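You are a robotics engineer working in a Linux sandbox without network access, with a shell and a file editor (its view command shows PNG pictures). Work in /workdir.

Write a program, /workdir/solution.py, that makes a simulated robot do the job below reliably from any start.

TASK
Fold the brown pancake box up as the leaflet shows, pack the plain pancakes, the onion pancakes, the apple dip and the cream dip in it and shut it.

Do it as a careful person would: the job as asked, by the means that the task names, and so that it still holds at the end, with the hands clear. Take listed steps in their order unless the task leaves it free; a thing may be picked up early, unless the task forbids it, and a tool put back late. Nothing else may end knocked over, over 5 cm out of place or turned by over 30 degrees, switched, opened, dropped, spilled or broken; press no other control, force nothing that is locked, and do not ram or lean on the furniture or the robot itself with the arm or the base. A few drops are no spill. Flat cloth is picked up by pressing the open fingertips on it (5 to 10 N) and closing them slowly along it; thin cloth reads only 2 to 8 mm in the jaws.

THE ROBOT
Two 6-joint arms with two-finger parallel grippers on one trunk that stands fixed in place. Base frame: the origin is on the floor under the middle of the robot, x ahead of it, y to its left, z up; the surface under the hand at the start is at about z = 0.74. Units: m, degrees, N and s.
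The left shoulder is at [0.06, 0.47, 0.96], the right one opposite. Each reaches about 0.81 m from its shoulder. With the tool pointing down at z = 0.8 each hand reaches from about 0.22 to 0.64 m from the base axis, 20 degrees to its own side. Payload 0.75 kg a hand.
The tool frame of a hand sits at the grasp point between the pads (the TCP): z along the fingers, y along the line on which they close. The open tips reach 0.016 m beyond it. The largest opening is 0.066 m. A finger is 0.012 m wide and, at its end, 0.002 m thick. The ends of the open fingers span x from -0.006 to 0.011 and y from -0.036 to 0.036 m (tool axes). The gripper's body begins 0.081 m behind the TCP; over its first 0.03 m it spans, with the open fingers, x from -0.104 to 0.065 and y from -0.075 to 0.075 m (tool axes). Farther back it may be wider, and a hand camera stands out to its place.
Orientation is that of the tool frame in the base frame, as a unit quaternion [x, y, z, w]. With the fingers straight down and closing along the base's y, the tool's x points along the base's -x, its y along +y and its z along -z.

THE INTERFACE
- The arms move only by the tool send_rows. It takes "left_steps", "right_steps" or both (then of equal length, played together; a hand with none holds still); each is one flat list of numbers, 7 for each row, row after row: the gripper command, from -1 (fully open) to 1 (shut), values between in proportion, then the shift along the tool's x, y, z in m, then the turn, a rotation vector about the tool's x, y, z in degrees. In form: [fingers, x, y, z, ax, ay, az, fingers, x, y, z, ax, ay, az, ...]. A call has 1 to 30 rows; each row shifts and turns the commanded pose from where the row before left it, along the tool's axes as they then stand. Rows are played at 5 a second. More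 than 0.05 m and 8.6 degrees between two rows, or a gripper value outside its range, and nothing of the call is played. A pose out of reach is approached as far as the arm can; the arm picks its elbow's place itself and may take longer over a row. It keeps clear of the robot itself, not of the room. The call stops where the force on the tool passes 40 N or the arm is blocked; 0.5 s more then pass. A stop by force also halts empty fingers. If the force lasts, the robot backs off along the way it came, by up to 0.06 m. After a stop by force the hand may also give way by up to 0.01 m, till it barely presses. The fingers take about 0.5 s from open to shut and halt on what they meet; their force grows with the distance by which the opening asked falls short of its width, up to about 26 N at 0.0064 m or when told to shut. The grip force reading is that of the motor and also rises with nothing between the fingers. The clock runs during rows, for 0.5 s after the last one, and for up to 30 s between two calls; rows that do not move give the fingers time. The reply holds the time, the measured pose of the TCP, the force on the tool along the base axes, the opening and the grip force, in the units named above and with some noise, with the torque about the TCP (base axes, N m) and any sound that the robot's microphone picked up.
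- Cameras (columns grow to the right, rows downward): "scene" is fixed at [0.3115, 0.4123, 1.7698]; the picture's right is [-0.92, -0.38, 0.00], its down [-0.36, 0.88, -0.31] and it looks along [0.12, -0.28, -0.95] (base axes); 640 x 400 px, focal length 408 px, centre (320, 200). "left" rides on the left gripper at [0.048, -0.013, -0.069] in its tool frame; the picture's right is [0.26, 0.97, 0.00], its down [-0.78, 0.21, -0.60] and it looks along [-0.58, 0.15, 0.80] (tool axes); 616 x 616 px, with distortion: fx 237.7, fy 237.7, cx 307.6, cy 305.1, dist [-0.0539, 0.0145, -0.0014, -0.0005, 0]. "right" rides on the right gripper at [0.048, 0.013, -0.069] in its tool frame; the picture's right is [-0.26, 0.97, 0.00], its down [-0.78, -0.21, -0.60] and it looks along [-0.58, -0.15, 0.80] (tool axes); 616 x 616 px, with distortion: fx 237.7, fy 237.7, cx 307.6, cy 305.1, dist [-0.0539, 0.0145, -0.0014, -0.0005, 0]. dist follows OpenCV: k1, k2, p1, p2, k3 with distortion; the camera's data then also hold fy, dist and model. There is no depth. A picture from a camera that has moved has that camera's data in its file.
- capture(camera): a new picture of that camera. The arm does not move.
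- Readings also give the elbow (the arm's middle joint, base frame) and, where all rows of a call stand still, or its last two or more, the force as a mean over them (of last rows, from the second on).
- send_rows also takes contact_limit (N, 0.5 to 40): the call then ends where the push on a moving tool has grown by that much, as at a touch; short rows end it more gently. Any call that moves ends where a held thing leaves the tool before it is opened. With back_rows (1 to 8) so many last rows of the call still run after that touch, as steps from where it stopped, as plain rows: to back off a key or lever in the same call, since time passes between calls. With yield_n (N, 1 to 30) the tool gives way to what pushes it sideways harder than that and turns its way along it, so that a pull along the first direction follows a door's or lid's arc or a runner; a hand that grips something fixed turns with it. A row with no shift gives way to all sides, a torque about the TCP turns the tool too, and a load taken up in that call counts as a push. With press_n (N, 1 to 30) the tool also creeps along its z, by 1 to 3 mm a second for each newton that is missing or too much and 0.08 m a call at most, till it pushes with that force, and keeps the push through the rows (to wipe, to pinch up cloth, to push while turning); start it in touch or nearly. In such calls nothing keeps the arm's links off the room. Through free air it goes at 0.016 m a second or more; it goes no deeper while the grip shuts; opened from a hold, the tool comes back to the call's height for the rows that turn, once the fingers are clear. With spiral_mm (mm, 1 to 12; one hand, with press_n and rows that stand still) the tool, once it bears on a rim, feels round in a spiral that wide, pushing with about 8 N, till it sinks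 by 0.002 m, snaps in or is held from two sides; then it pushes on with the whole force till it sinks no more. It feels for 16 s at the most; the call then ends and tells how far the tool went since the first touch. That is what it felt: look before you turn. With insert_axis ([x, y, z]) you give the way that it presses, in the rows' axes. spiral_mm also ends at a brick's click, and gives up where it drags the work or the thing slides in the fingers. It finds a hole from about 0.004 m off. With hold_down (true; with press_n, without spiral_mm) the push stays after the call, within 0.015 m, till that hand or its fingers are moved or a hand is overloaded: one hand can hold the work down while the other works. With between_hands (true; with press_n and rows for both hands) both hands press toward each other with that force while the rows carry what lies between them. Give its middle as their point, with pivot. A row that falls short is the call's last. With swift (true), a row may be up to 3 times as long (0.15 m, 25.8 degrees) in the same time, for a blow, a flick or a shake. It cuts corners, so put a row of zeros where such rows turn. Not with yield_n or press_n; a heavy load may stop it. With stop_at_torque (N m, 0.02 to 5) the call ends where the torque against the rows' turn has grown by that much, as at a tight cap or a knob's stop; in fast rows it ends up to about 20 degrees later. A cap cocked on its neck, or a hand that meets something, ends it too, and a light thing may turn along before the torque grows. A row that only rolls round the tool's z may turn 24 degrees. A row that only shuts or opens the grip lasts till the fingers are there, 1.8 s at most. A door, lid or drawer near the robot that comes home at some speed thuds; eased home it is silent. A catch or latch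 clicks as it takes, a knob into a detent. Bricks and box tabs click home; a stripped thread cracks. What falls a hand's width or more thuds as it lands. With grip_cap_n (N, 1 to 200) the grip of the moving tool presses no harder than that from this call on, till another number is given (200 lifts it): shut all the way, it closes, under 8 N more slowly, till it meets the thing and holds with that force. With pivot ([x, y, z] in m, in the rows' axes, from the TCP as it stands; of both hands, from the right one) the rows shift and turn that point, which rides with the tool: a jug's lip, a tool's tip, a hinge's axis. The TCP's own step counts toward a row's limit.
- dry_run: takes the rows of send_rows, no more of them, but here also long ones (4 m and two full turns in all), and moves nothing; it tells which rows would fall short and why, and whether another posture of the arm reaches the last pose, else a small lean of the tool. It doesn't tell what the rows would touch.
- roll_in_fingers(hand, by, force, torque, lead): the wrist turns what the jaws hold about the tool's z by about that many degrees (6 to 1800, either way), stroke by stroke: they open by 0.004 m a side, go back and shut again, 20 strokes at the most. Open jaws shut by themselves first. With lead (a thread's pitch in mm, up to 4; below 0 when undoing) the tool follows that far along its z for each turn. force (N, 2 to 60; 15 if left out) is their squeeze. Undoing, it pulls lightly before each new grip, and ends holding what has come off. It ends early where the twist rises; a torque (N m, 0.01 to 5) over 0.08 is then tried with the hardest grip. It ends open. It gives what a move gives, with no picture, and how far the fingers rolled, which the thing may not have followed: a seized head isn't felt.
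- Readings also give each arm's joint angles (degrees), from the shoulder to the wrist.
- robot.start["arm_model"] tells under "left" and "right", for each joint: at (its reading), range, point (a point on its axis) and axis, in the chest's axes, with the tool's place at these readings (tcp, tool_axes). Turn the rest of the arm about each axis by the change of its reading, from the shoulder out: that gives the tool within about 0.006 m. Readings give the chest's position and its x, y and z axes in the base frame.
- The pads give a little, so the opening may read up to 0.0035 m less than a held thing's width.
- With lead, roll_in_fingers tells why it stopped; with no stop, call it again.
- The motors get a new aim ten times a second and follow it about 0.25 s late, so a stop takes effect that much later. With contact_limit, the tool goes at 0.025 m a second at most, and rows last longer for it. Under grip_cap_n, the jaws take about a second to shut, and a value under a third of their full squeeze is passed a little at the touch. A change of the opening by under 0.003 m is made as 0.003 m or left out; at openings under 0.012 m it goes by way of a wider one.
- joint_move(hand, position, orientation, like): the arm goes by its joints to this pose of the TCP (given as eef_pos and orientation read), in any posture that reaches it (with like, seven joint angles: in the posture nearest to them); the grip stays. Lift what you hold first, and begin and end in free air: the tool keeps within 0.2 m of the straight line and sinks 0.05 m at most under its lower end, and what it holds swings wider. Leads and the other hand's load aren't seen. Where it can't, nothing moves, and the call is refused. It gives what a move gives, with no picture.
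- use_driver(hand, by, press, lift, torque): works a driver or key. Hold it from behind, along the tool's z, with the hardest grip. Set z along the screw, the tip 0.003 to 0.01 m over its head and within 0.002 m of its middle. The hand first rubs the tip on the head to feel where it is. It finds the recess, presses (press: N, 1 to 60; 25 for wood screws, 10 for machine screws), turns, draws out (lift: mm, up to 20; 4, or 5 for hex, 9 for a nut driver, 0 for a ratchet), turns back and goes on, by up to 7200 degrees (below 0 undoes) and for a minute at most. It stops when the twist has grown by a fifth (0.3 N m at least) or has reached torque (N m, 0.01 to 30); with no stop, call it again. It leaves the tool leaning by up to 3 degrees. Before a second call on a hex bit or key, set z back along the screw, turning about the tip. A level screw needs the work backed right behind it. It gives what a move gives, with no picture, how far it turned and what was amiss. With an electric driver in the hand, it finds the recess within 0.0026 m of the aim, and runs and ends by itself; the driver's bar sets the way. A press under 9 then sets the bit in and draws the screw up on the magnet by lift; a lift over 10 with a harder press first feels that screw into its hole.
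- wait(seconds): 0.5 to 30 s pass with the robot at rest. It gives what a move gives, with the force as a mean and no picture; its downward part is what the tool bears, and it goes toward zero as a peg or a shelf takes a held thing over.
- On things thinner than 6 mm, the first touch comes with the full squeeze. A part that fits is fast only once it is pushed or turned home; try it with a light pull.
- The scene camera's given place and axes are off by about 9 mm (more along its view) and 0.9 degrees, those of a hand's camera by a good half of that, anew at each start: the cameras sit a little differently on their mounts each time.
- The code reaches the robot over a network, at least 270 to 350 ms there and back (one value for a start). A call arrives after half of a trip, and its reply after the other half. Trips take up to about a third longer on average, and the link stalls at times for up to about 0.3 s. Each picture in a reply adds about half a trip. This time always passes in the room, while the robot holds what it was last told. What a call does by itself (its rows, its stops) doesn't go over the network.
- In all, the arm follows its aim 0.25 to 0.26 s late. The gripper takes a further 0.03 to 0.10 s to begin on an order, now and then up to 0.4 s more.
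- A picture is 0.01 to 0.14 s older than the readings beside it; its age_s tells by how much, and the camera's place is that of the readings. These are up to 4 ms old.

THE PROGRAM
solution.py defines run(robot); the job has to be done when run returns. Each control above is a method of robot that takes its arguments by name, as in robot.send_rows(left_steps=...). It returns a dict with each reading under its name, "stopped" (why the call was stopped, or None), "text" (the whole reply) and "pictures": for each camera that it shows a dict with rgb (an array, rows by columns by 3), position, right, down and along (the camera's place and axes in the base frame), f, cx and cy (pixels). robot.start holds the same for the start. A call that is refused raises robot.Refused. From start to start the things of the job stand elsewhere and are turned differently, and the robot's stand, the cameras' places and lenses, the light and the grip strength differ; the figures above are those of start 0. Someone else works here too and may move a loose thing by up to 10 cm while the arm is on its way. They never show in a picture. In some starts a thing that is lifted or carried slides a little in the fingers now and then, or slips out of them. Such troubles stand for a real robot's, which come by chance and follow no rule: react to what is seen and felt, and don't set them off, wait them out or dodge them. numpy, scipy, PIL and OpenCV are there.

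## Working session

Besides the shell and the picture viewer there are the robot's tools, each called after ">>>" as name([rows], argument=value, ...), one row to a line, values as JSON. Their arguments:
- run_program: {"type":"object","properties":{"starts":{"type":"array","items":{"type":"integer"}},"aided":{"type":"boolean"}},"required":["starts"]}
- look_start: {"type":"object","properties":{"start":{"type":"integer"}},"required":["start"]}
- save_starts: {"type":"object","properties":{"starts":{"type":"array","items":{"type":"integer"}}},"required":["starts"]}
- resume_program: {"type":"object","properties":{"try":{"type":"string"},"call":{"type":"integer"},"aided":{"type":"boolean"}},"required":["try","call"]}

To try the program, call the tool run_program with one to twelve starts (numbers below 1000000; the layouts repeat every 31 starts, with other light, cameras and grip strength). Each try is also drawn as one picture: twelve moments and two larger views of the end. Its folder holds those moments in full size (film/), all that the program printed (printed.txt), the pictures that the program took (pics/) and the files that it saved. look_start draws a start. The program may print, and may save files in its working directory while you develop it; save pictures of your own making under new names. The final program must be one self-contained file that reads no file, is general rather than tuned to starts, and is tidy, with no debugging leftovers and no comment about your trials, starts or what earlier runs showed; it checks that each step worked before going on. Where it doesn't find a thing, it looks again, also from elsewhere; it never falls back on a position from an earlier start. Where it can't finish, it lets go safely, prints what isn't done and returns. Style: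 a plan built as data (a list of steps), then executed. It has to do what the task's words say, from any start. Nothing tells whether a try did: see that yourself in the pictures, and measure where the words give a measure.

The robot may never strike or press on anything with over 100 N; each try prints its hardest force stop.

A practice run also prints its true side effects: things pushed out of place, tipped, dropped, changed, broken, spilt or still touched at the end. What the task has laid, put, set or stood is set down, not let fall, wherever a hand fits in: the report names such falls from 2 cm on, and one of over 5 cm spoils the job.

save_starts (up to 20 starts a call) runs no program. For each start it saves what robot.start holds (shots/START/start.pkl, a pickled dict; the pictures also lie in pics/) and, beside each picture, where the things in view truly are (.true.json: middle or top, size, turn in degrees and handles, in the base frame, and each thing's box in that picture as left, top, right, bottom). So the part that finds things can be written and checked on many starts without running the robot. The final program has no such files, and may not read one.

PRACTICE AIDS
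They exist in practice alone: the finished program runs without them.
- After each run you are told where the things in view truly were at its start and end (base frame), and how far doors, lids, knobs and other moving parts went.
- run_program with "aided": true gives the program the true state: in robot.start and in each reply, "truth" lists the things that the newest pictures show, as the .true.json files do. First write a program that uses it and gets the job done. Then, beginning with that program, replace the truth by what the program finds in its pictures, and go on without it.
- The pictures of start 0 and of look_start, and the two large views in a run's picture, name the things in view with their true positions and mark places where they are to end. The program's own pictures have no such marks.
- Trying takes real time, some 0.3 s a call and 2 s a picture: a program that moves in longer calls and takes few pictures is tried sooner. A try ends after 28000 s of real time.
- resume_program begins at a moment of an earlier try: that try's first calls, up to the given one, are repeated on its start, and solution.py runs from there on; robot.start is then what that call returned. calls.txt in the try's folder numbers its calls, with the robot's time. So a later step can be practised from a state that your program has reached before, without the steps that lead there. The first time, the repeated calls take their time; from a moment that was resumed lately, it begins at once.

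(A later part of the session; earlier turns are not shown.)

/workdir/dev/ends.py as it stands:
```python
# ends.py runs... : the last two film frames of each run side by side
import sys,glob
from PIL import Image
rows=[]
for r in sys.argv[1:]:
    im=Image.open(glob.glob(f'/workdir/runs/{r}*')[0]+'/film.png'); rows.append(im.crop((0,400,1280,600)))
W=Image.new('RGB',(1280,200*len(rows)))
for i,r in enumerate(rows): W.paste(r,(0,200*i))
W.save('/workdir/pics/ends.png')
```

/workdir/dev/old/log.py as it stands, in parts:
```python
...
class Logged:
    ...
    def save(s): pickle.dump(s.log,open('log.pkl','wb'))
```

View /workdir/pics/ends.png

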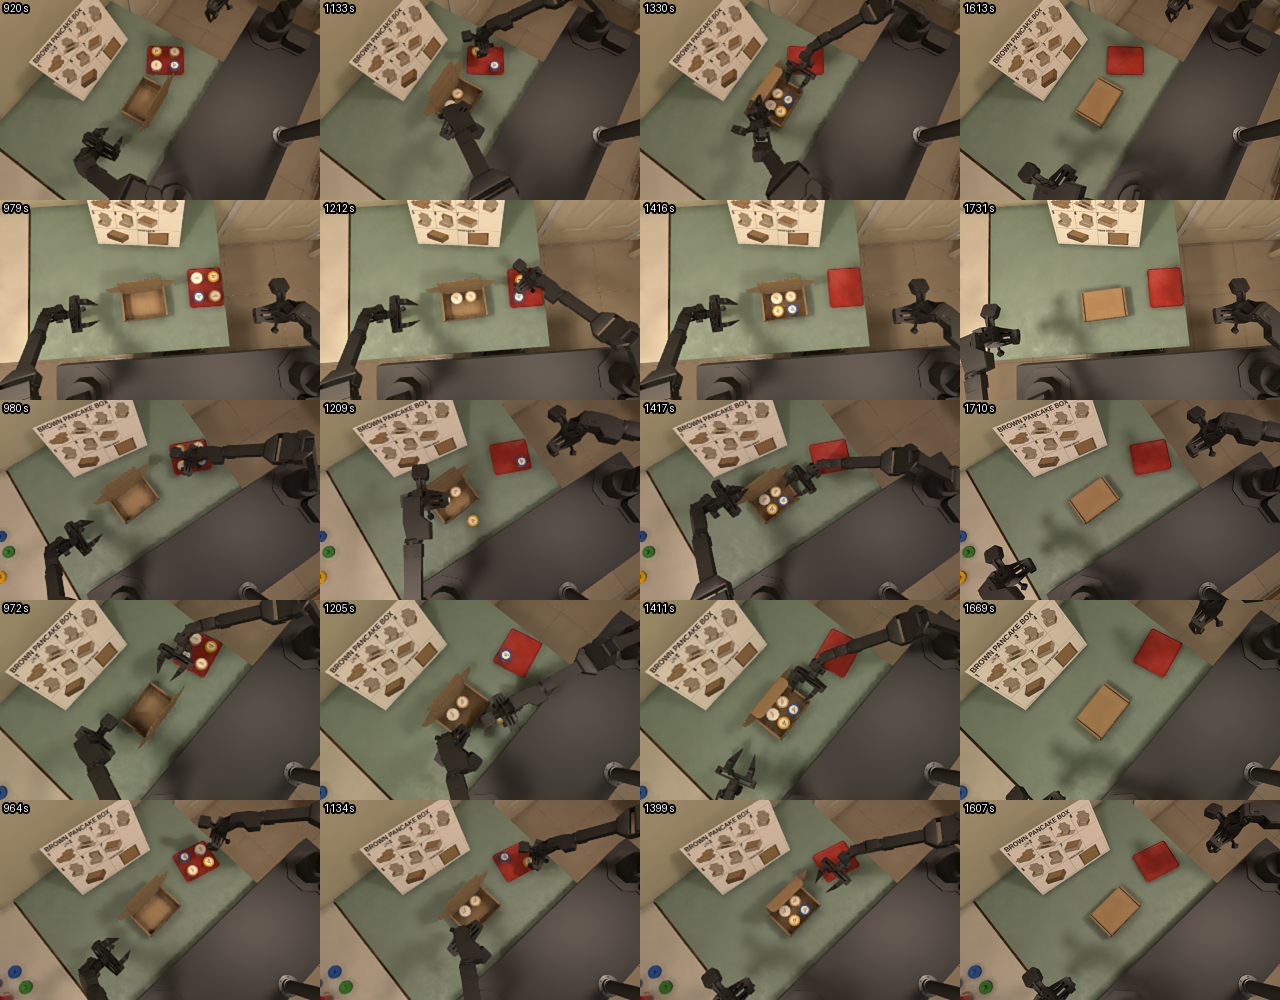

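>>> run_program(starts=[203,225,248,276])

```text
start 203: the program ran to its end; ended at 1710 s after 664 calls; force stops 0; side effects: none; picture: runs/115_start203/film.png
truly, at the start (base frame, m): brown pancake box middle [0.369, 0.235, 0.741], turned -69.0 degrees; plain pancakes middle [0.461, -0.166, 0.757], turned 77.0 degrees; brown pancake box inside top [0.373, 0.236, 0.743], turned -69.0 degrees; onion pancakes middle [0.573, -0.108, 0.757], turned 77.0 degrees; apple dip middle [0.48, -0.086, 0.757], turned 77.0 degrees; cream dip middle [0.555, -0.188, 0.757], turned 77.0 degrees; brown pancake box right outer wall middle [0.416, 0.108, 0.741], turned to 0.0 degrees (shut 90.0, open 0.0); brown pancake box front wall middle [0.275, 0.199, 0.741], turned to 0.0 degrees (shut 90.0, open 0.0); brown pancake box back wall middle [0.463, 0.27, 0.741], turned to -0.0 degrees (shut 90.0, open 0.0); brown pancake box right front ear middle [0.322, 0.077, 0.741], turned to -0.0 degrees (shut 90.0, open 0.0); brown pancake box right wall top middle [0.428, 0.076, 0.741], turned to 0.0 degrees (shut 90.0, open 0.0); brown pancake box right back ear middle [0.508, 0.147, 0.741], turned to 0.0 degrees (shut 90.0, open 0.0); brown pancake box right inner wall middle [0.441, 0.043, 0.741], turned to 0.0 degrees (shut 90.0, open 0.0); brown pancake box left outer wall middle [0.321, 0.361, 0.741], turned to 0.0 degrees (shut 90.0, open 0.0); brown pancake box left front ear middle [0.23, 0.322, 0.741], turned to -0.0 degrees (shut 90.0, open 0.0); brown pancake box left back ear middle [0.416, 0.392, 0.741], turned to 0.0 degrees (shut 90.0, open 0.0)
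truly, at the end (base frame, m): brown pancake box middle [0.421, 0.202, 0.741], turned -87.0 degrees; brown pancake box left wall top middle [0.415, 0.302, 0.804], turned to 94.0 degrees (shut 90.0, open 0.0); brown pancake box left outer wall middle [0.415, 0.305, 0.773], turned to 89.6 degrees (shut 90.0, open 0.0); brown pancake box left lid wing middle [0.415, 0.294, 0.778], turned to 89.0 degrees (shut 90.0, open 0.0); brown pancake box left inner wall middle [0.416, 0.298, 0.773], turned to 85.4 degrees (shut 90.0, open 0.0); small red tray middle [0.517, -0.137, 0.746], turned 77.0 degrees; brown pancake box lid middle [0.422, 0.202, 0.802], turned to 90.8 degrees (shut 90.0, open 0.0); brown pancake box front wall middle [0.352, 0.198, 0.773], turned to 89.2 degrees (shut 90.0, open 0.0); brown pancake box right wall top middle [0.427, 0.102, 0.804], turned to 93.2 degrees (shut 90.0, open 0.0); brown pancake box right outer wall middle [0.427, 0.098, 0.773], turned to 89.6 degrees (shut 90.0, open 0.0); brown pancake box right inner wall middle [0.427, 0.105, 0.773], turned to 86.2 degrees (shut 90.0, open 0.0); brown pancake box back wall middle [0.489, 0.206, 0.773], turned to 91.1 degrees (shut 90.0, open 0.0)
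truly, parts that move: brown pancake box right outer wall turns from 90 (shut) to 0 (open) degrees: 0 at the start, -3.1 to 90.4 on the way, 89.6 at the end; brown pancake box front wall turns from 90 (shut) to 0 (open) degrees: 0 at the start, 0 to 149.5 on the way, 89.2 at the end; brown pancake box back wall turns from 90 (shut) to 0 (open) degrees: -0 at the start, -0.3 to 151.6 on the way, 91.1 at the end; brown pancake box right front ear turns from 90 (shut) to 0 (open) degrees: -0 at the start, -30.1 to 167.1 on the way, 89.6 at the end; brown pancake box right wall top turns from 90 (shut) to 0 (open) degrees: 0 at the start, -0.3 to 96.6 on the way, 93.2 at the end; brown pancake box right back ear turns from 90 (shut) to 0 (open) degrees: 0 at the start, -20.5 to 158.6 on the way, 89.6 at the end; brown pancake box right inner wall turns from 90 (shut) to 0 (open) degrees: 0 at the start, 0 to 112.1 on the way, 86.2 at the end; brown pancake box left outer wall turns from 90 (shut) to 0 (open) degrees: 0 at the start, -0.6 to 90.5 on the way, 89.6 at the end
Could not pack the plain pancakes: the plain pancakes has been moved.
The box is folded, packed and shut.

start 225: the program ran to its end; ended at 1684 s after 666 calls; force stops 0; side effects: none; picture: runs/115_start225/film.png
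truly, at the start (base frame, m): brown pancake box middle [0.349, 0.262, 0.741], turned -79.0 degrees; plain pancakes middle [0.434, -0.111, 0.757], turned 75.0 degrees; brown pancake box inside top [0.353, 0.263, 0.743], turned -79.0 degrees; onion pancakes middle [0.548, -0.057, 0.757], turned 75.0 degrees; apple dip middle [0.455, -0.032, 0.757], turned 75.0 degrees; cream dip middle [0.527, -0.136, 0.757], turned 75.0 degrees; brown pancake box back wall middle [0.448, 0.282, 0.741], turned to -0.0 degrees (shut 90.0, open 0.0); brown pancake box lid middle [0.545, 0.3, 0.741], turned to 0.0 degrees (shut 90.0, open 0.0); brown pancake box left back ear middle [0.421, 0.41, 0.741], turned to 0.0 degrees (shut 90.0, open 0.0); brown pancake box right back ear middle [0.471, 0.153, 0.741], turned to 0.0 degrees (shut 90.0, open 0.0); brown pancake box left outer wall middle [0.323, 0.395, 0.741], turned to 0.0 degrees (shut 90.0, open 0.0); brown pancake box left lid wing middle [0.524, 0.414, 0.741], turned to 0.0 degrees (shut 90.0, open 0.0); small red tray middle [0.491, -0.084, 0.746], turned 75.0 degrees; brown pancake box right outer wall middle [0.375, 0.13, 0.741], turned to 0.0 degrees (shut 90.0, open 0.0); brown pancake box right lid wing middle [0.569, 0.187, 0.741], turned to 0.0 degrees (shut 90.0, open 0.0); brown pancake box right inner wall middle [0.388, 0.062, 0.741], turned to 0.0 degrees (shut 90.0, open 0.0)
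truly, at the end (base frame, m): brown pancake box middle [0.426, 0.214, 0.741], turned -85.0 degrees; brown pancake box left wall top middle [0.418, 0.314, 0.804], turned to 93.8 degrees (shut 90.0, open 0.0); small red tray middle [0.491, -0.084, 0.746], turned 75.0 degrees; brown pancake box left outer wall middle [0.418, 0.317, 0.773], turned to 89.6 degrees (shut 90.0, open 0.0); brown pancake box left lid wing middle [0.418, 0.306, 0.778], turned to 89.0 degrees (shut 90.0, open 0.0); brown pancake box left inner wall middle [0.418, 0.31, 0.773], turned to 85.5 degrees (shut 90.0, open 0.0); brown pancake box lid middle [0.426, 0.214, 0.802], turned to 90.9 degrees (shut 90.0, open 0.0); brown pancake box front wall middle [0.357, 0.208, 0.773], turned to 89.3 degrees (shut 90.0, open 0.0); brown pancake box right wall top middle [0.434, 0.114, 0.804], turned to 93.7 degrees (shut 90.0, open 0.0); brown pancake box right outer wall middle [0.434, 0.111, 0.773], turned to 89.6 degrees (shut 90.0, open 0.0); brown pancake box right inner wall middle [0.434, 0.118, 0.773], turned to 85.7 degrees (shut 90.0, open 0.0); brown pancake box right lid wing middle [0.433, 0.123, 0.779], turned to 92.5 degrees (shut 90.0, open 0.0); brown pancake box back wall middle [0.494, 0.219, 0.773], turned to 91.1 degrees (shut 90.0, open 0.0)
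truly, parts that move: brown pancake box back wall turns from 90 (shut) to 0 (open) degrees: -0 at the start, -0 to 154.6 on the way, 91.1 at the end; brown pancake box lid turns from 90 (shut) to 0 (open) degrees: 0 at the start, -9 to 90.9 on the way, 90.9 at the end; brown pancake box left back ear turns from 90 (shut) to 0 (open) degrees: 0 at the start, -50.1 to 154.2 on the way, 89.6 at the end; brown pancake box right back ear turns from 90 (shut) to 0 (open) degrees: 0 at the start, -25.3 to 159.6 on the way, 89.6 at the end; brown pancake box left outer wall turns from 90 (shut) to 0 (open) degrees: 0 at the start, -1.9 to 90.6 on the way, 89.6 at the end; brown pancake box left lid wing turns from 90 (shut) to 0 (open) degrees: 0 at the start, 0 to 160.8 on the way, 89 at the end; brown pancake box right outer wall turns from 90 (shut) to 0 (open) degrees: 0 at the start, -3.2 to 90.4 on the way, 89.6 at the end; brown pancake box right lid wing turns from 90 (shut) to 0 (open) degrees: 0 at the start, 0 to 172 on the way, 92.5 at the end
Could not lift the left inner wall: the left inner slipped from the fingers.
The box is folded, packed and shut.

start 248: the program ran to its end; ended at 1661 s after 685 calls; force stops 0; side effects: none; picture: runs/115_start248/film.png
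truly, at the start (base frame, m): brown pancake box middle [0.316, 0.241, 0.741], turned -58.0 degrees; plain pancakes middle [0.305, -0.2, 0.757], turned 105.0 degrees; brown pancake box inside top [0.319, 0.243, 0.743], turned -58.0 degrees; onion pancakes middle [0.377, -0.097, 0.757], turned 105.0 degrees; apple dip middle [0.285, -0.121, 0.757], turned 105.0 degrees; cream dip middle [0.398, -0.176, 0.757], turned 105.0 degrees; small red tray middle [0.341, -0.148, 0.746], turned 105.0 degrees; brown pancake box right front ear middle [0.302, 0.077, 0.741], turned to -0.0 degrees (shut 90.0, open 0.0); brown pancake box right outer wall middle [0.388, 0.127, 0.741], turned to 0.0 degrees (shut 90.0, open 0.0); brown pancake box front wall middle [0.231, 0.187, 0.741], turned to 0.0 degrees (shut 90.0, open 0.0); brown pancake box right wall top middle [0.407, 0.098, 0.741], turned to 0.0 degrees (shut 90.0, open 0.0); brown pancake box right inner wall middle [0.425, 0.069, 0.741], turned to 0.0 degrees (shut 90.0, open 0.0); brown pancake box right back ear middle [0.47, 0.184, 0.741], turned to 0.0 degrees (shut 90.0, open 0.0); brown pancake box back wall middle [0.401, 0.295, 0.741], turned to -0.0 degrees (shut 90.0, open 0.0); brown pancake box left front ear middle [0.162, 0.299, 0.741], turned to -0.0 degrees (shut 90.0, open 0.0); brown pancake box left outer wall middle [0.243, 0.355, 0.741], turned to 0.0 degrees (shut 90.0, open 0.0)
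truly, at the end (base frame, m): brown pancake box middle [0.415, 0.205, 0.742], turned -87.0 degrees; small red tray middle [0.341, -0.148, 0.746], turned 105.0 degrees; brown pancake box left wall top middle [0.409, 0.305, 0.804], turned to 94.8 degrees (shut 90.0, open 0.0); brown pancake box left outer wall middle [0.409, 0.308, 0.773], turned to 89.6 degrees (shut 90.0, open 0.0); brown pancake box left lid wing middle [0.409, 0.297, 0.778], turned to 89.0 degrees (shut 90.0, open 0.0); brown pancake box lid middle [0.416, 0.205, 0.802], turned to 90.9 degrees (shut 90.0, open 0.0); brown pancake box front wall middle [0.346, 0.201, 0.773], turned to 89.2 degrees (shut 90.0, open 0.0); brown pancake box tuck flap middle [0.349, 0.201, 0.772], turned to 88.7 degrees (shut 90.0, open 0.0); brown pancake box right wall top middle [0.421, 0.105, 0.804], turned to 93.7 degrees (shut 90.0, open 0.0); brown pancake box right outer wall middle [0.422, 0.102, 0.773], turned to 89.6 degrees (shut 90.0, open 0.0); brown pancake box right inner wall middle [0.421, 0.109, 0.773], turned to 85.6 degrees (shut 90.0, open 0.0); brown pancake box back wall middle [0.484, 0.209, 0.773], turned to 91.1 degrees (shut 90.0, open 0.0)
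truly, parts that move: brown pancake box right front ear turns from 90 (shut) to 0 (open) degrees: -0 at the start, -34.2 to 168.9 on the way, 89.6 at the end; brown pancake box right outer wall turns from 90 (shut) to 0 (open) degrees: 0 at the start, -3.6 to 90.4 on the way, 89.6 at the end; brown pancake box front wall turns from 90 (shut) to 0 (open) degrees: 0 at the start, 0 to 150.6 on the way, 89.2 at the end; brown pancake box right wall top turns from 90 (shut) to 0 (open) degrees: 0 at the start, -0.2 to 97.1 on the way, 93.7 at the end; brown pancake box right inner wall turns from 90 (shut) to 0 (open) degrees: 0 at the start, 0 to 112.3 on the way, 85.6 at the end; brown pancake box right back ear turns from 90 (shut) to 0 (open) degrees: 0 at the start, -32.1 to 158.1 on the way, 89.6 at the end; brown pancake box back wall turns from 90 (shut) to 0 (open) degrees: -0 at the start, -0.2 to 154.7 on the way, 91.1 at the end; brown pancake box left front ear turns from 90 (shut) to 0 (open) degrees: -0 at the start, -34.2 to 158.4 on the way, 89.6 at the end
Could not pack the onion pancakes: the onion pancakes has been moved.
The box is folded, packed and shut.

start 276: the program ran to its end; ended at 1579 s after 620 calls; force stops 0; side effects: none; picture: runs/115_start276/film.png
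truly, at the start (base frame, m): brown pancake box middle [0.346, 0.235, 0.741], turned -75.0 degrees; plain pancakes middle [0.484, -0.118, 0.757], turned -116.0 degrees; brown pancake box inside top [0.35, 0.236, 0.743], turned -75.0 degrees; onion pancakes middle [0.362, -0.15, 0.757], turned -116.0 degrees; apple dip middle [0.448, -0.192, 0.757], turned -116.0 degrees; cream dip middle [0.398, -0.076, 0.757], turned -116.0 degrees; small red tray middle [0.423, -0.134, 0.746], turned -116.0 degrees; brown pancake box back wall middle [0.443, 0.261, 0.741], turned to -0.0 degrees (shut 90.0, open 0.0); brown pancake box front wall middle [0.249, 0.209, 0.741], turned to 0.0 degrees (shut 90.0, open 0.0); brown pancake box right outer wall middle [0.381, 0.104, 0.741], turned to 0.0 degrees (shut 90.0, open 0.0); brown pancake box right back ear middle [0.476, 0.134, 0.741], turned to 0.0 degrees (shut 90.0, open 0.0); brown pancake box right wall top middle [0.39, 0.071, 0.741], turned to 0.0 degrees (shut 90.0, open 0.0); brown pancake box right front ear middle [0.284, 0.082, 0.741], turned to -0.0 degrees (shut 90.0, open 0.0); brown pancake box left outer wall middle [0.311, 0.365, 0.741], turned to 0.0 degrees (shut 90.0, open 0.0); brown pancake box left back ear middle [0.408, 0.387, 0.741], turned to 0.0 degrees (shut 90.0, open 0.0); brown pancake box right inner wall middle [0.399, 0.037, 0.741], turned to 0.0 degrees (shut 90.0, open 0.0)
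truly, at the end (base frame, m): brown pancake box middle [0.424, 0.205, 0.742], turned -88.0 degrees; small red tray middle [0.423, -0.134, 0.746], turned -116.0 degrees; brown pancake box left wall top middle [0.42, 0.305, 0.804], turned to 94.5 degrees (shut 90.0, open 0.0); brown pancake box left outer wall middle [0.42, 0.308, 0.773], turned to 89.6 degrees (shut 90.0, open 0.0); brown pancake box left lid wing middle [0.419, 0.297, 0.778], turned to 89.0 degrees (shut 90.0, open 0.0); brown pancake box left inner wall middle [0.42, 0.301, 0.773], turned to 84.9 degrees (shut 90.0, open 0.0); brown pancake box lid middle [0.424, 0.205, 0.802], turned to 90.8 degrees (shut 90.0, open 0.0); brown pancake box front wall middle [0.355, 0.202, 0.773], turned to 89.2 degrees (shut 90.0, open 0.0); brown pancake box right wall top middle [0.429, 0.105, 0.804], turned to 94.8 degrees (shut 90.0, open 0.0); brown pancake box right outer wall middle [0.429, 0.101, 0.773], turned to 89.6 degrees (shut 90.0, open 0.0); brown pancake box right inner wall middle [0.428, 0.108, 0.773], turned to 84.5 degrees (shut 90.0, open 0.0)
truly, parts that move: brown pancake box back wall turns from 90 (shut) to 0 (open) degrees: -0 at the start, -0 to 151.6 on the way, 91.2 at the end; brown pancake box front wall turns from 90 (shut) to 0 (open) degrees: 0 at the start, 0 to 150.5 on the way, 89.2 at the end; brown pancake box right outer wall turns from 90 (shut) to 0 (open) degrees: 0 at the start, -3.6 to 90.4 on the way, 89.6 at the end; brown pancake box right back ear turns from 90 (shut) to 0 (open) degrees: 0 at the start, -19 to 157.7 on the way, 89.6 at the end; brown pancake box right wall top turns from 90 (shut) to 0 (open) degrees: 0 at the start, -0.3 to 94.9 on the way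, 94.8 at the end; brown pancake box right front ear turns from 90 (shut) to 0 (open) degrees: -0 at the start, -34 to 170.7 on the way, 89.6 at the end; brown pancake box left outer wall turns from 90 (shut) to 0 (open) degrees: 0 at the start, -1 to 90.5 on the way, 89.6 at the end; brown pancake box left back ear turns from 90 (shut) to 0 (open) degrees: 0 at the start, -39 to 156.1 on the way, 89.6 at the end
The box is folded, packed and shut.
```

```bash
cd /workdir && md5sum solution.py; python3 dev/ends.py 115_start203 115_start225 115_start248 115_start276
```

```text
05a9f3fd9c09614af808798fac20dd40  solution.py
```

View /workdir/pics/ends.png

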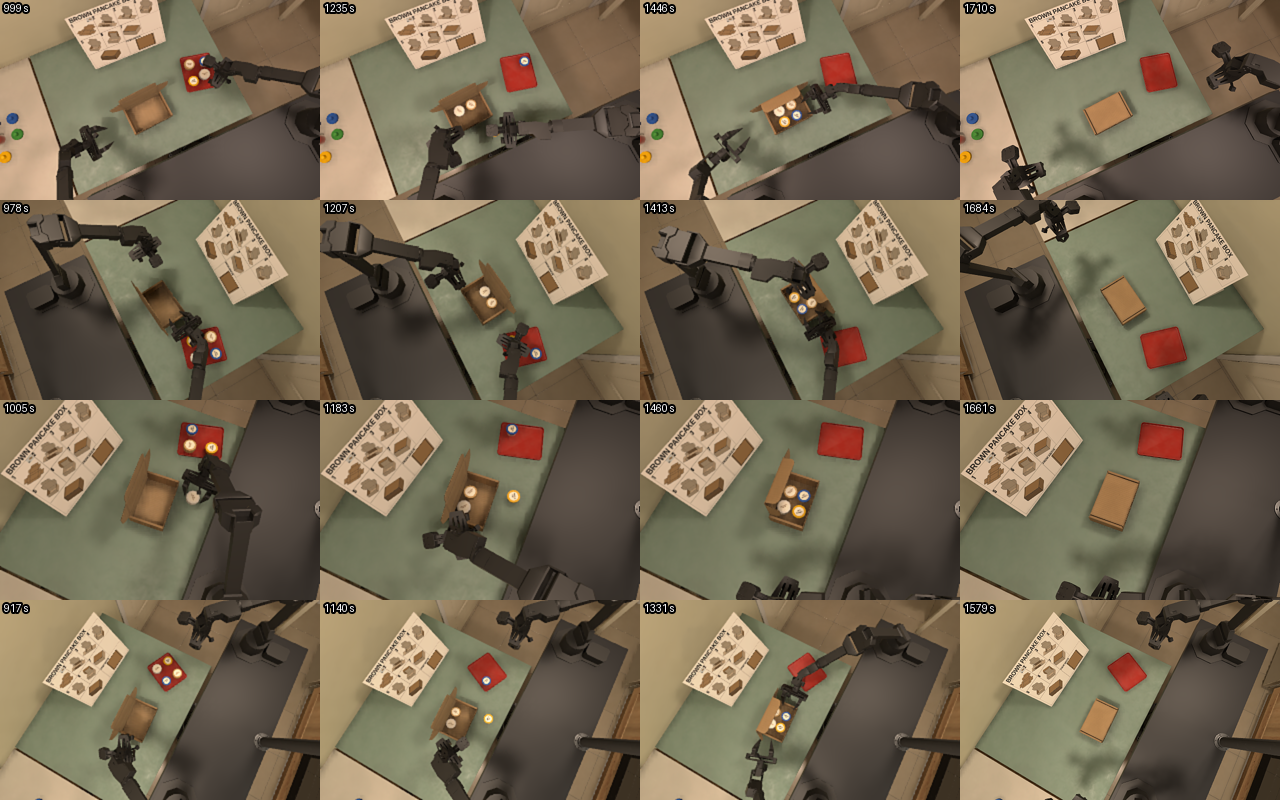

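```bash
cd /workdir && md5sum solution.py && wc -l solution.py && grep -n "say(\|# dev\|truth\|open(" solution.py; awk 'length>120' solution.py | wc -l; python3 -m py_compile solution.py && echo compiled; ls -t | head -20
```

```text
05a9f3fd9c09614af808798fac20dd40  solution.py
1688 solution.py
0
compiled
__pycache__
runs
dev
solution.py
ex
shots
pics
src
start0
fin.py
mk.py
```

>>> run_program(starts=[240])

```text
start 240: the program ran to its end; ended at 1685 s after 664 calls; force stops 0; side effects: none; picture: runs/116_start240/film.png
truly, at the start (base frame, m): brown pancake box middle [0.402, 0.147, 0.741], turned -58.0 degrees; plain pancakes middle [0.458, -0.313, 0.757], turned 128.0 degrees; brown pancake box inside top [0.406, 0.149, 0.743], turned -58.0 degrees; onion pancakes middle [0.484, -0.19, 0.757], turned 128.0 degrees; apple dip middle [0.408, -0.249, 0.757], turned 128.0 degrees; cream dip middle [0.534, -0.254, 0.757], turned 128.0 degrees; brown pancake box front wall middle [0.317, 0.094, 0.741], turned to 0.0 degrees (shut 90.0, open 0.0); brown pancake box left front ear middle [0.249, 0.206, 0.741], turned to -0.0 degrees (shut 90.0, open 0.0); brown pancake box right front ear middle [0.387, -0.017, 0.741], turned to -0.0 degrees (shut 90.0, open 0.0); small red tray middle [0.471, -0.251, 0.746], turned 128.0 degrees; brown pancake box left outer wall middle [0.331, 0.261, 0.741], turned to 0.0 degrees (shut 90.0, open 0.0); brown pancake box left wall top middle [0.313, 0.291, 0.741], turned to 0.0 degrees (shut 90.0, open 0.0); brown pancake box right outer wall middle [0.473, 0.032, 0.741], turned to 0.0 degrees (shut 90.0, open 0.0); brown pancake box left inner wall middle [0.295, 0.32, 0.741], turned to 0.0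 degrees (shut 90.0, open 0.0); brown pancake box right wall top middle [0.492, 0.002, 0.741], turned to 0.0 degrees (shut 90.0, open 0.0); brown pancake box back wall middle [0.488, 0.199, 0.741], turned to -0.0 degrees (shut 90.0, open 0.0)
truly, at the end (base frame, m): brown pancake box middle [0.431, 0.211, 0.741], turned -86.0 degrees; small red tray middle [0.471, -0.251, 0.746], turned 128.0 degrees; brown pancake box left wall top middle [0.424, 0.311, 0.804], turned to 93.7 degrees (shut 90.0, open 0.0); brown pancake box left outer wall middle [0.424, 0.314, 0.773], turned to 89.6 degrees (shut 90.0, open 0.0); brown pancake box left lid wing middle [0.424, 0.303, 0.778], turned to 89.0 degrees (shut 90.0, open 0.0); brown pancake box lid middle [0.431, 0.211, 0.802], turned to 90.8 degrees (shut 90.0, open 0.0); brown pancake box front wall middle [0.361, 0.206, 0.773], turned to 89.2 degrees (shut 90.0, open 0.0); brown pancake box right wall top middle [0.437, 0.111, 0.804], turned to 93.1 degrees (shut 90.0, open 0.0); brown pancake box right outer wall middle [0.438, 0.108, 0.773], turned to 89.6 degrees (shut 90.0, open 0.0); brown pancake box right inner wall middle [0.437, 0.115, 0.773], turned to 86.3 degrees (shut 90.0, open 0.0); brown pancake box right lid wing middle [0.436, 0.12, 0.779], turned to 92.2 degrees (shut 90.0, open 0.0)
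truly, parts that move: brown pancake box front wall turns from 90 (shut) to 0 (open) degrees: 0 at the start, 0 to 153.5 on the way, 89.2 at the end; brown pancake box left front ear turns from 90 (shut) to 0 (open) degrees: -0 at the start, -45.2 to 159.4 on the way, 89.6 at the end; brown pancake box right front ear turns from 90 (shut) to 0 (open) degrees: -0 at the start, -45.2 to 167.6 on the way, 89.6 at the end; brown pancake box left outer wall turns from 90 (shut) to 0 (open) degrees: 0 at the start, -2.6 to 90.5 on the way, 89.6 at the end; brown pancake box left wall top turns from 90 (shut) to 0 (open) degrees: 0 at the start, -0.3 to 98.3 on the way, 93.7 at the end; brown pancake box right outer wall turns from 90 (shut) to 0 (open) degrees: 0 at the start, -3 to 90.4 on the way, 89.6 at the end; brown pancake box left inner wall turns from 90 (shut) to 0 (open) degrees: 0 at the start, 0 to 112.5 on the way, 85.7 at the end; brown pancake box right wall top turns from 90 (shut) to 0 (open) degrees: 0 at the start, -0.3 to 96.3 on the way, 93.1 at the end
The box is folded, packed and shut.
```

```bash
cd /workdir && md5sum solution.py && ls runs | tail -4 && cat runs/116_start240/printed.txt && python3 dev/ends.py runs/116_start240 2>&1 | tail -3; sed -n 1,30p dev/ends.py
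```

```text
05a9f3fd9c09614af808798fac20dd40  solution.py
115_start225
115_start248
115_start276
116_start240
The box is folded, packed and shut.
    im=Image.open(glob.glob(f'/workdir/runs/{r}*')[0]+'/film.png'); rows.append(im.crop((0,400,1280,600)))
                  ~~~~~~~~~~~~~~~~~~~~~~~~~~~~~~~~^^^
IndexError: list index out of range
# ends.py runs... : the last two film frames of each run side by side
import sys,glob
from PIL import Image
rows=[]
for r in sys.argv[1:]:
    im=Image.open(glob.glob(f'/workdir/runs/{r}*')[0]+'/film.png'); rows.append(im.crop((0,400,1280,600)))
W=Image.new('RGB',(1280,200*len(rows)))
for i,r in enumerate(rows): W.paste(r,(0,200*i))
W.save('/workdir/pics/ends.png')
```

View /workdir/runs/116_start240/film.png

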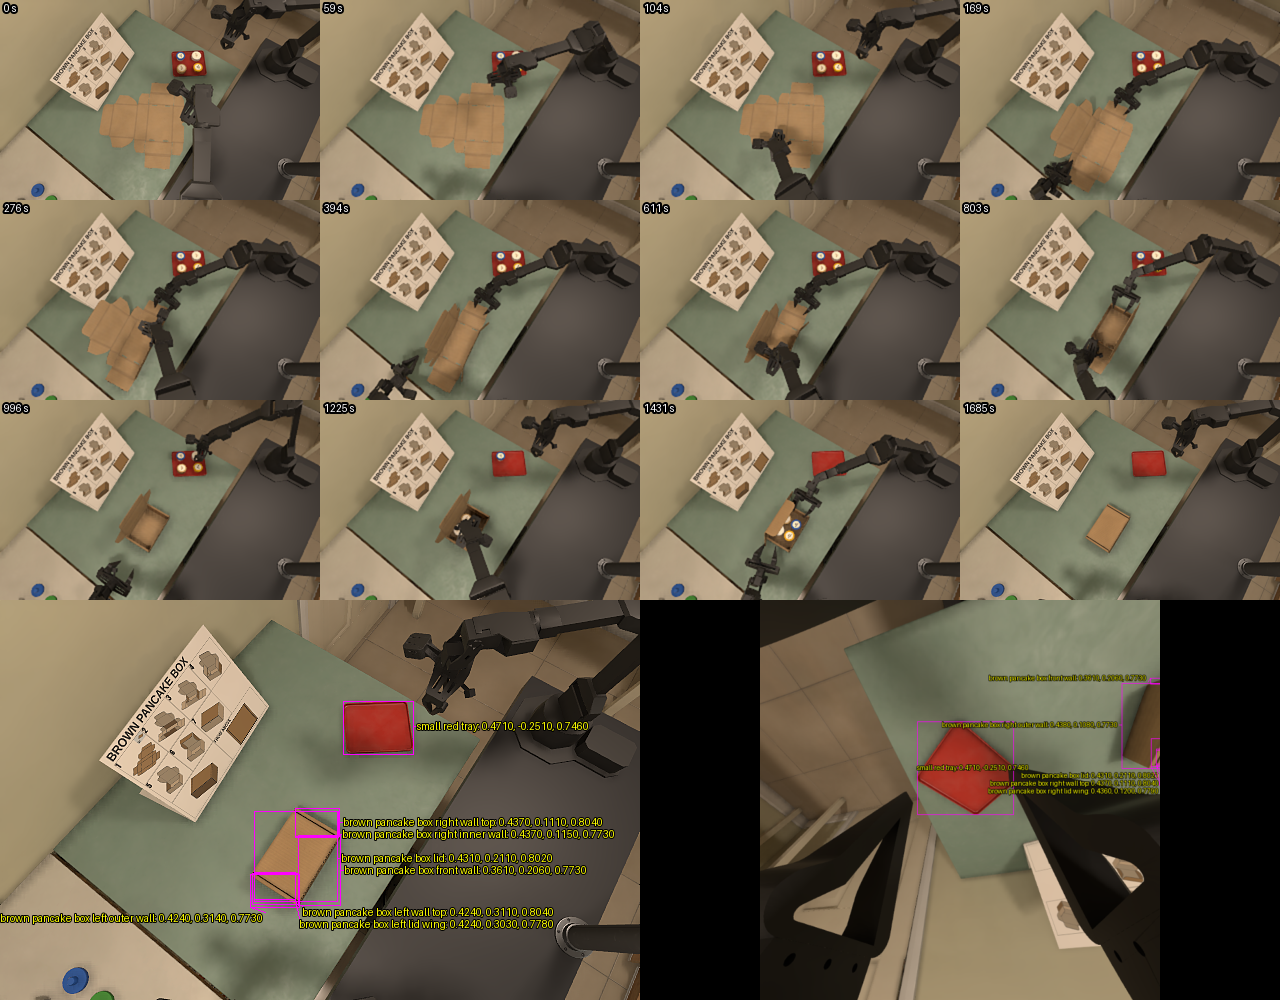

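>>> run_program(starts=[210,281])

```text
start 210: the program ran to its end; ended at 1656 s after 659 calls; force stops 0; side effects: none; picture: runs/117_start210/film.png
truly, at the start (base frame, m): brown pancake box middle [0.305, 0.183, 0.741], turned -73.0 degrees; plain pancakes middle [0.514, -0.215, 0.757], turned 180.0 degrees; brown pancake box inside top [0.309, 0.185, 0.743], turned -73.0 degrees; onion pancakes middle [0.433, -0.119, 0.757], turned 180.0 degrees; apple dip middle [0.432, -0.215, 0.757], turned 180.0 degrees; cream dip middle [0.515, -0.119, 0.757], turned 180.0 degrees; small red tray middle [0.473, -0.167, 0.746], turned 180.0 degrees; brown pancake box right outer wall middle [0.343, 0.054, 0.741], turned to 0.0 degrees (shut 90.0, open 0.0); brown pancake box back wall middle [0.401, 0.212, 0.741], turned to -0.0 degrees (shut 90.0, open 0.0); brown pancake box right wall top middle [0.353, 0.021, 0.741], turned to 0.0 degrees (shut 90.0, open 0.0); brown pancake box right back ear middle [0.437, 0.086, 0.741], turned to 0.0 degrees (shut 90.0, open 0.0); brown pancake box front wall middle [0.209, 0.155, 0.741], turned to 0.0 degrees (shut 90.0, open 0.0); brown pancake box right front ear middle [0.247, 0.029, 0.741], turned to -0.0 degrees (shut 90.0, open 0.0); brown pancake box right inner wall middle [0.363, -0.012, 0.741], turned to 0.0 degrees (shut 90.0, open 0.0); brown pancake box left outer wall middle [0.266, 0.313, 0.741], turned to 0.0 degrees (shut 90.0, open 0.0); brown pancake box lid middle [0.496, 0.24, 0.741], turned to 0.0 degrees (shut 90.0, open 0.0)
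truly, at the end (base frame, m): brown pancake box middle [0.417, 0.195, 0.741], turned -87.0 degrees; small red tray middle [0.473, -0.167, 0.746], turned 180.0 degrees; brown pancake box left wall top middle [0.412, 0.295, 0.804], turned to 94.5 degrees (shut 90.0, open 0.0); brown pancake box left outer wall middle [0.411, 0.298, 0.773], turned to 89.6 degrees (shut 90.0, open 0.0); brown pancake box left lid wing middle [0.411, 0.287, 0.778], turned to 89.0 degrees (shut 90.0, open 0.0); brown pancake box left inner wall middle [0.412, 0.291, 0.773], turned to 84.8 degrees (shut 90.0, open 0.0); brown pancake box lid middle [0.417, 0.195, 0.802], turned to 90.8 degrees (shut 90.0, open 0.0); brown pancake box front wall middle [0.348, 0.191, 0.773], turned to 89.2 degrees (shut 90.0, open 0.0); brown pancake box right wall top middle [0.422, 0.094, 0.804], turned to 94.2 degrees (shut 90.0, open 0.0); brown pancake box right outer wall middle [0.423, 0.091, 0.773], turned to 89.6 degrees (shut 90.0, open 0.0); brown pancake box right inner wall middle [0.422, 0.098, 0.773], turned to 85.1 degrees (shut 90.0, open 0.0); brown pancake box right lid wing middle [0.421, 0.103, 0.778], turned to 90.5 degrees (shut 90.0, open 0.0); brown pancake box back wall middle [0.485, 0.198, 0.773], turned to 91.1 degrees (shut 90.0, open 0.0)
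truly, parts that move: brown pancake box right outer wall turns from 90 (shut) to 0 (open) degrees: 0 at the start, -3 to 90.4 on the way, 89.6 at the end; brown pancake box back wall turns from 90 (shut) to 0 (open) degrees: -0 at the start, -0.1 to 153.1 on the way, 91.1 at the end; brown pancake box right wall top turns from 90 (shut) to 0 (open) degrees: 0 at the start, -0.6 to 97.9 on the way, 94.2 at the end; brown pancake box right back ear turns from 90 (shut) to 0 (open) degrees: 0 at the start, -36.6 to 158.3 on the way, 89.6 at the end; brown pancake box front wall turns from 90 (shut) to 0 (open) degrees: 0 at the start, 0 to 151.9 on the way, 89.2 at the end; brown pancake box right front ear turns from 90 (shut) to 0 (open) degrees: -0 at the start, -39.8 to 167.3 on the way, 89.6 at the end; brown pancake box right inner wall turns from 90 (shut) to 0 (open) degrees: 0 at the start, 0 to 111.6 on the way, 85.1 at the end; brown pancake box left outer wall turns from 90 (shut) to 0 (open) degrees: 0 at the start, -0.1 to 90.5 on the way, 89.6 at the end
The box is folded, packed and shut.

start 281: the program ran to its end; ended at 1631 s after 632 calls; force stops 0; side effects: none; picture: runs/117_start281/film.png
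truly, at the start (base frame, m): brown pancake box middle [0.328, 0.255, 0.741], turned -89.0 degrees; plain pancakes middle [0.412, -0.047, 0.757], turned -21.0 degrees; brown pancake box inside top [0.332, 0.255, 0.743], turned -89.0 degrees; onion pancakes middle [0.453, -0.166, 0.757], turned -21.0 degrees; apple dip middle [0.488, -0.077, 0.757], turned -21.0 degrees; cream dip middle [0.377, -0.136, 0.757], turned -21.0 degrees; small red tray middle [0.433, -0.107, 0.746], turned -21.0 degrees; brown pancake box right outer wall middle [0.33, 0.12, 0.741], turned to 0.0 degrees (shut 90.0, open 0.0); brown pancake box right wall top middle [0.33, 0.085, 0.741], turned to 0.0 degrees (shut 90.0, open 0.0); brown pancake box right front ear middle [0.23, 0.123, 0.741], turned to -0.0 degrees (shut 90.0, open 0.0); brown pancake box right inner wall middle [0.33, 0.051, 0.741], turned to 0.0 degrees (shut 90.0, open 0.0); brown pancake box right back ear middle [0.429, 0.125, 0.741], turned to 0.0 degrees (shut 90.0, open 0.0); brown pancake box front wall middle [0.228, 0.254, 0.741], turned to 0.0 degrees (shut 90.0, open 0.0); brown pancake box back wall middle [0.428, 0.256, 0.741], turned to -0.0 degrees (shut 90.0, open 0.0); brown pancake box right lid wing middle [0.531, 0.142, 0.741], turned to 0.0 degrees (shut 90.0, open 0.0); brown pancake box left outer wall middle [0.326, 0.39, 0.741], turned to 0.0 degrees (shut 90.0, open 0.0)
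truly, at the end (base frame, m): brown pancake box middle [0.418, 0.204, 0.741], turned -87.0 degrees; small red tray middle [0.433, -0.107, 0.746], turned -21.0 degrees; brown pancake box left wall top middle [0.414, 0.304, 0.804], turned to 94.2 degrees (shut 90.0, open 0.0); brown pancake box left outer wall middle [0.414, 0.307, 0.773], turned to 89.6 degrees (shut 90.0, open 0.0); brown pancake box left lid wing middle [0.414, 0.296, 0.778], turned to 89.0 degrees (shut 90.0, open 0.0); brown pancake box lid middle [0.419, 0.204, 0.802], turned to 90.9 degrees (shut 90.0, open 0.0); brown pancake box front wall middle [0.349, 0.201, 0.773], turned to 89.3 degrees (shut 90.0, open 0.0); brown pancake box right wall top middle [0.423, 0.104, 0.804], turned to 93.8 degrees (shut 90.0, open 0.0); brown pancake box right outer wall middle [0.423, 0.1, 0.773], turned to 89.6 degrees (shut 90.0, open 0.0); brown pancake box right inner wall middle [0.423, 0.107, 0.773], turned to 85.5 degrees (shut 90.0, open 0.0); brown pancake box right lid wing middle [0.422, 0.112, 0.779], turned to 91.7 degrees (shut 90.0, open 0.0)
truly, parts that move: brown pancake box right outer wall turns from 90 (shut) to 0 (open) degrees: 0 at the start, -1.2 to 90.4 on the way, 89.6 at the end; brown pancake box right wall top turns from 90 (shut) to 0 (open) degrees: 0 at the start, -0.3 to 97.6 on the way, 93.8 at the end; brown pancake box right front ear turns from 90 (shut) to 0 (open) degrees: -0 at the start, -41.4 to 166.3 on the way, 89.6 at the end; brown pancake box right inner wall turns from 90 (shut) to 0 (open) degrees: 0 at the start, 0 to 110.5 on the way, 85.5 at the end; brown pancake box right back ear turns from 90 (shut) to 0 (open) degrees: 0 at the start, -37.5 to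 159 on the way, 89.6 at the end; brown pancake box front wall turns from 90 (shut) to 0 (open) degrees: 0 at the start, 0 to 152.4 on the way, 89.3 at the end; brown pancake box back wall turns from 90 (shut) to 0 (open) degrees: -0 at the start, -0 to 153.5 on the way, 91.1 at the end; brown pancake box right lid wing turns from 90 (shut) to 0 (open) degrees: 0 at the start, 0 to 172 on the way, 91.7 at the end
The box is folded, packed and shut.
```

```bash
cd /workdir && md5sum solution.py && for s in 255 190 170 203 225 248 276 240 210 281; do d=$(ls -d runs/*_start$s | tail -1); echo "== $d"; cat $d/printed.txt; done; python3 - <<'E'
from PIL import Image
import glob
rows=[]
for r in ['117_start210','117_start281']:
    fs=sorted(glob.glob(f'/workdir/runs/{r}/film/*'))
    print(r,[f.split('/')[-1] for f in fs])
    im=Image.open(f'/workdir/runs/{r}/film.png'); rows.append(im.crop((0,400,1280,1000)))
W=Image.new('RGB',(1280,1200))
for i,r in enumerate(rows): W.paste(r,(0,600*i))
W.save('/workdir/pics/ends_117.png')
E
```

```text
05a9f3fd9c09614af808798fac20dd40  solution.py
== runs/114_start255
Could not pack the apple dip: the apple dip has been moved.
The box is folded, packed and shut.
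== runs/114_start190
Could not lift the left inner wall: the left inner slipped from the fingers.
The box is folded, packed and shut.
== runs/114_start170
The box is folded, packed and shut.
== runs/115_start203
Could not pack the plain pancakes: the plain pancakes has been moved.
The box is folded, packed and shut.
== runs/115_start225
Could not lift the left inner wall: the left inner slipped from the fingers.
The box is folded, packed and shut.
== runs/115_start248
Could not pack the onion pancakes: the onion pancakes has been moved.
The box is folded, packed and shut.
== runs/115_start276
The box is folded, packed and shut.
== runs/116_start240
The box is folded, packed and shut.
== runs/117_start210
The box is folded, packed and shut.
== runs/117_start281
The box is folded, packed and shut.
117_start210 ['00_0s.png', '01_57s.png', '02_102s.png', '03_166s.png', '04_236s.png', '05_388s.png', '06_541s.png', '07_791s.png', '08_931s.png', '09_1156s.png', '10_1353s.png', '11_1656s.png']
117_start281 ['00_0s.png', '01_51s.png', '02_91s.png', '03_149s.png', '04_238s.png', '05_392s.png', '06_547s.png', '07_754s.png', '08_934s.png', '09_1161s.png', '10_1359s.png', '11_1631s.png']
```

View /workdir/pics/ends_117.png

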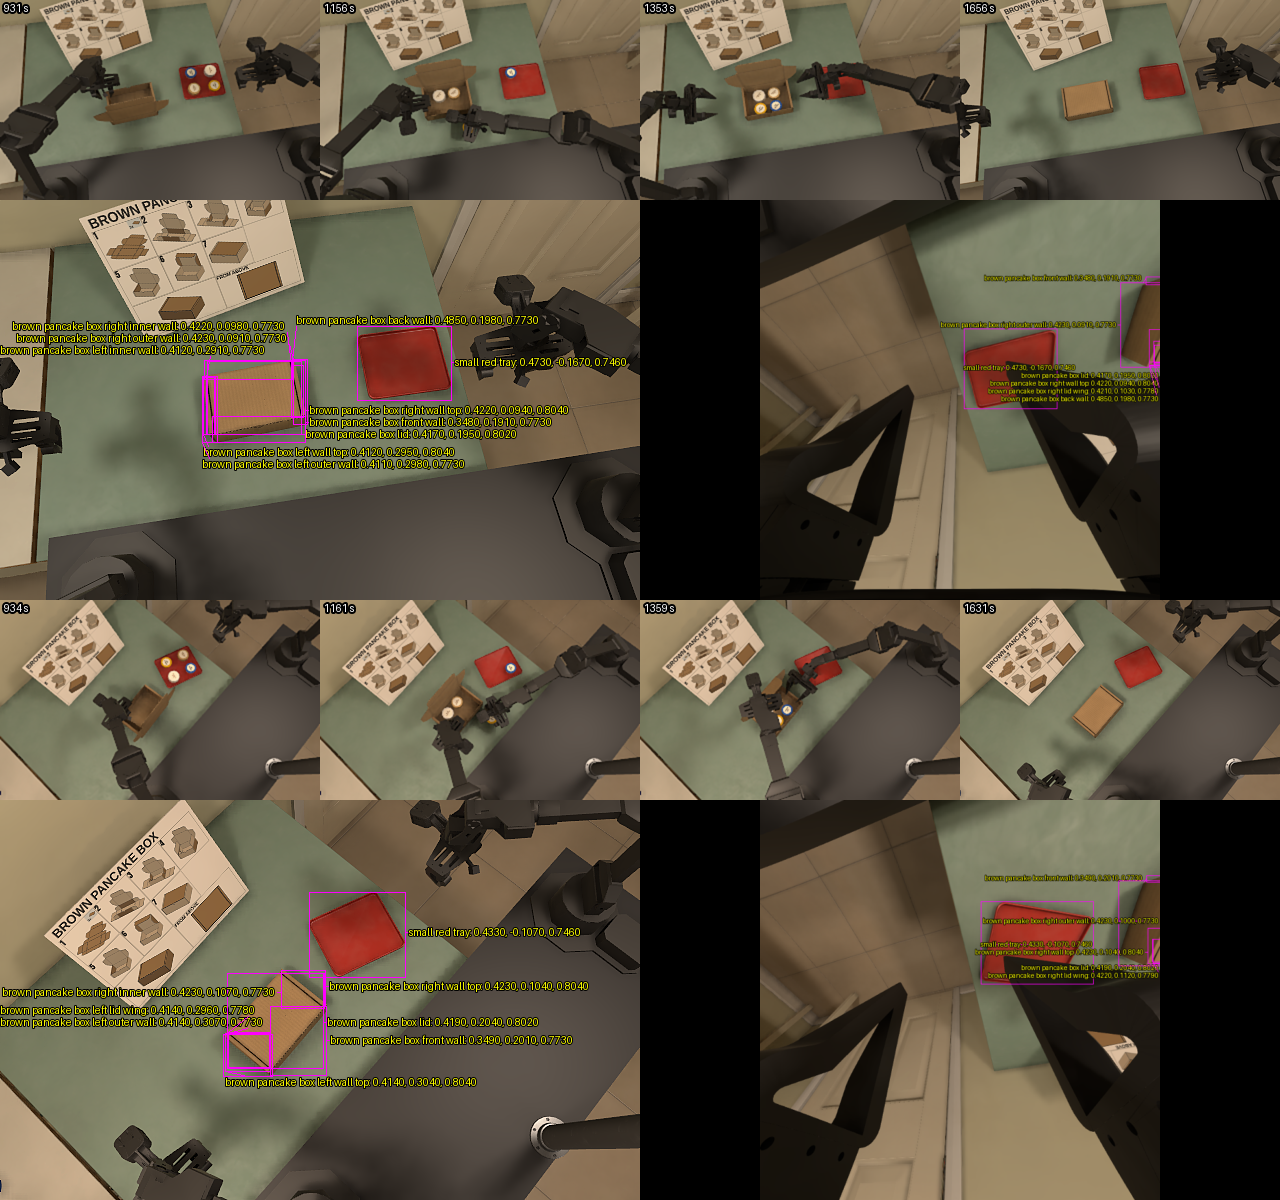

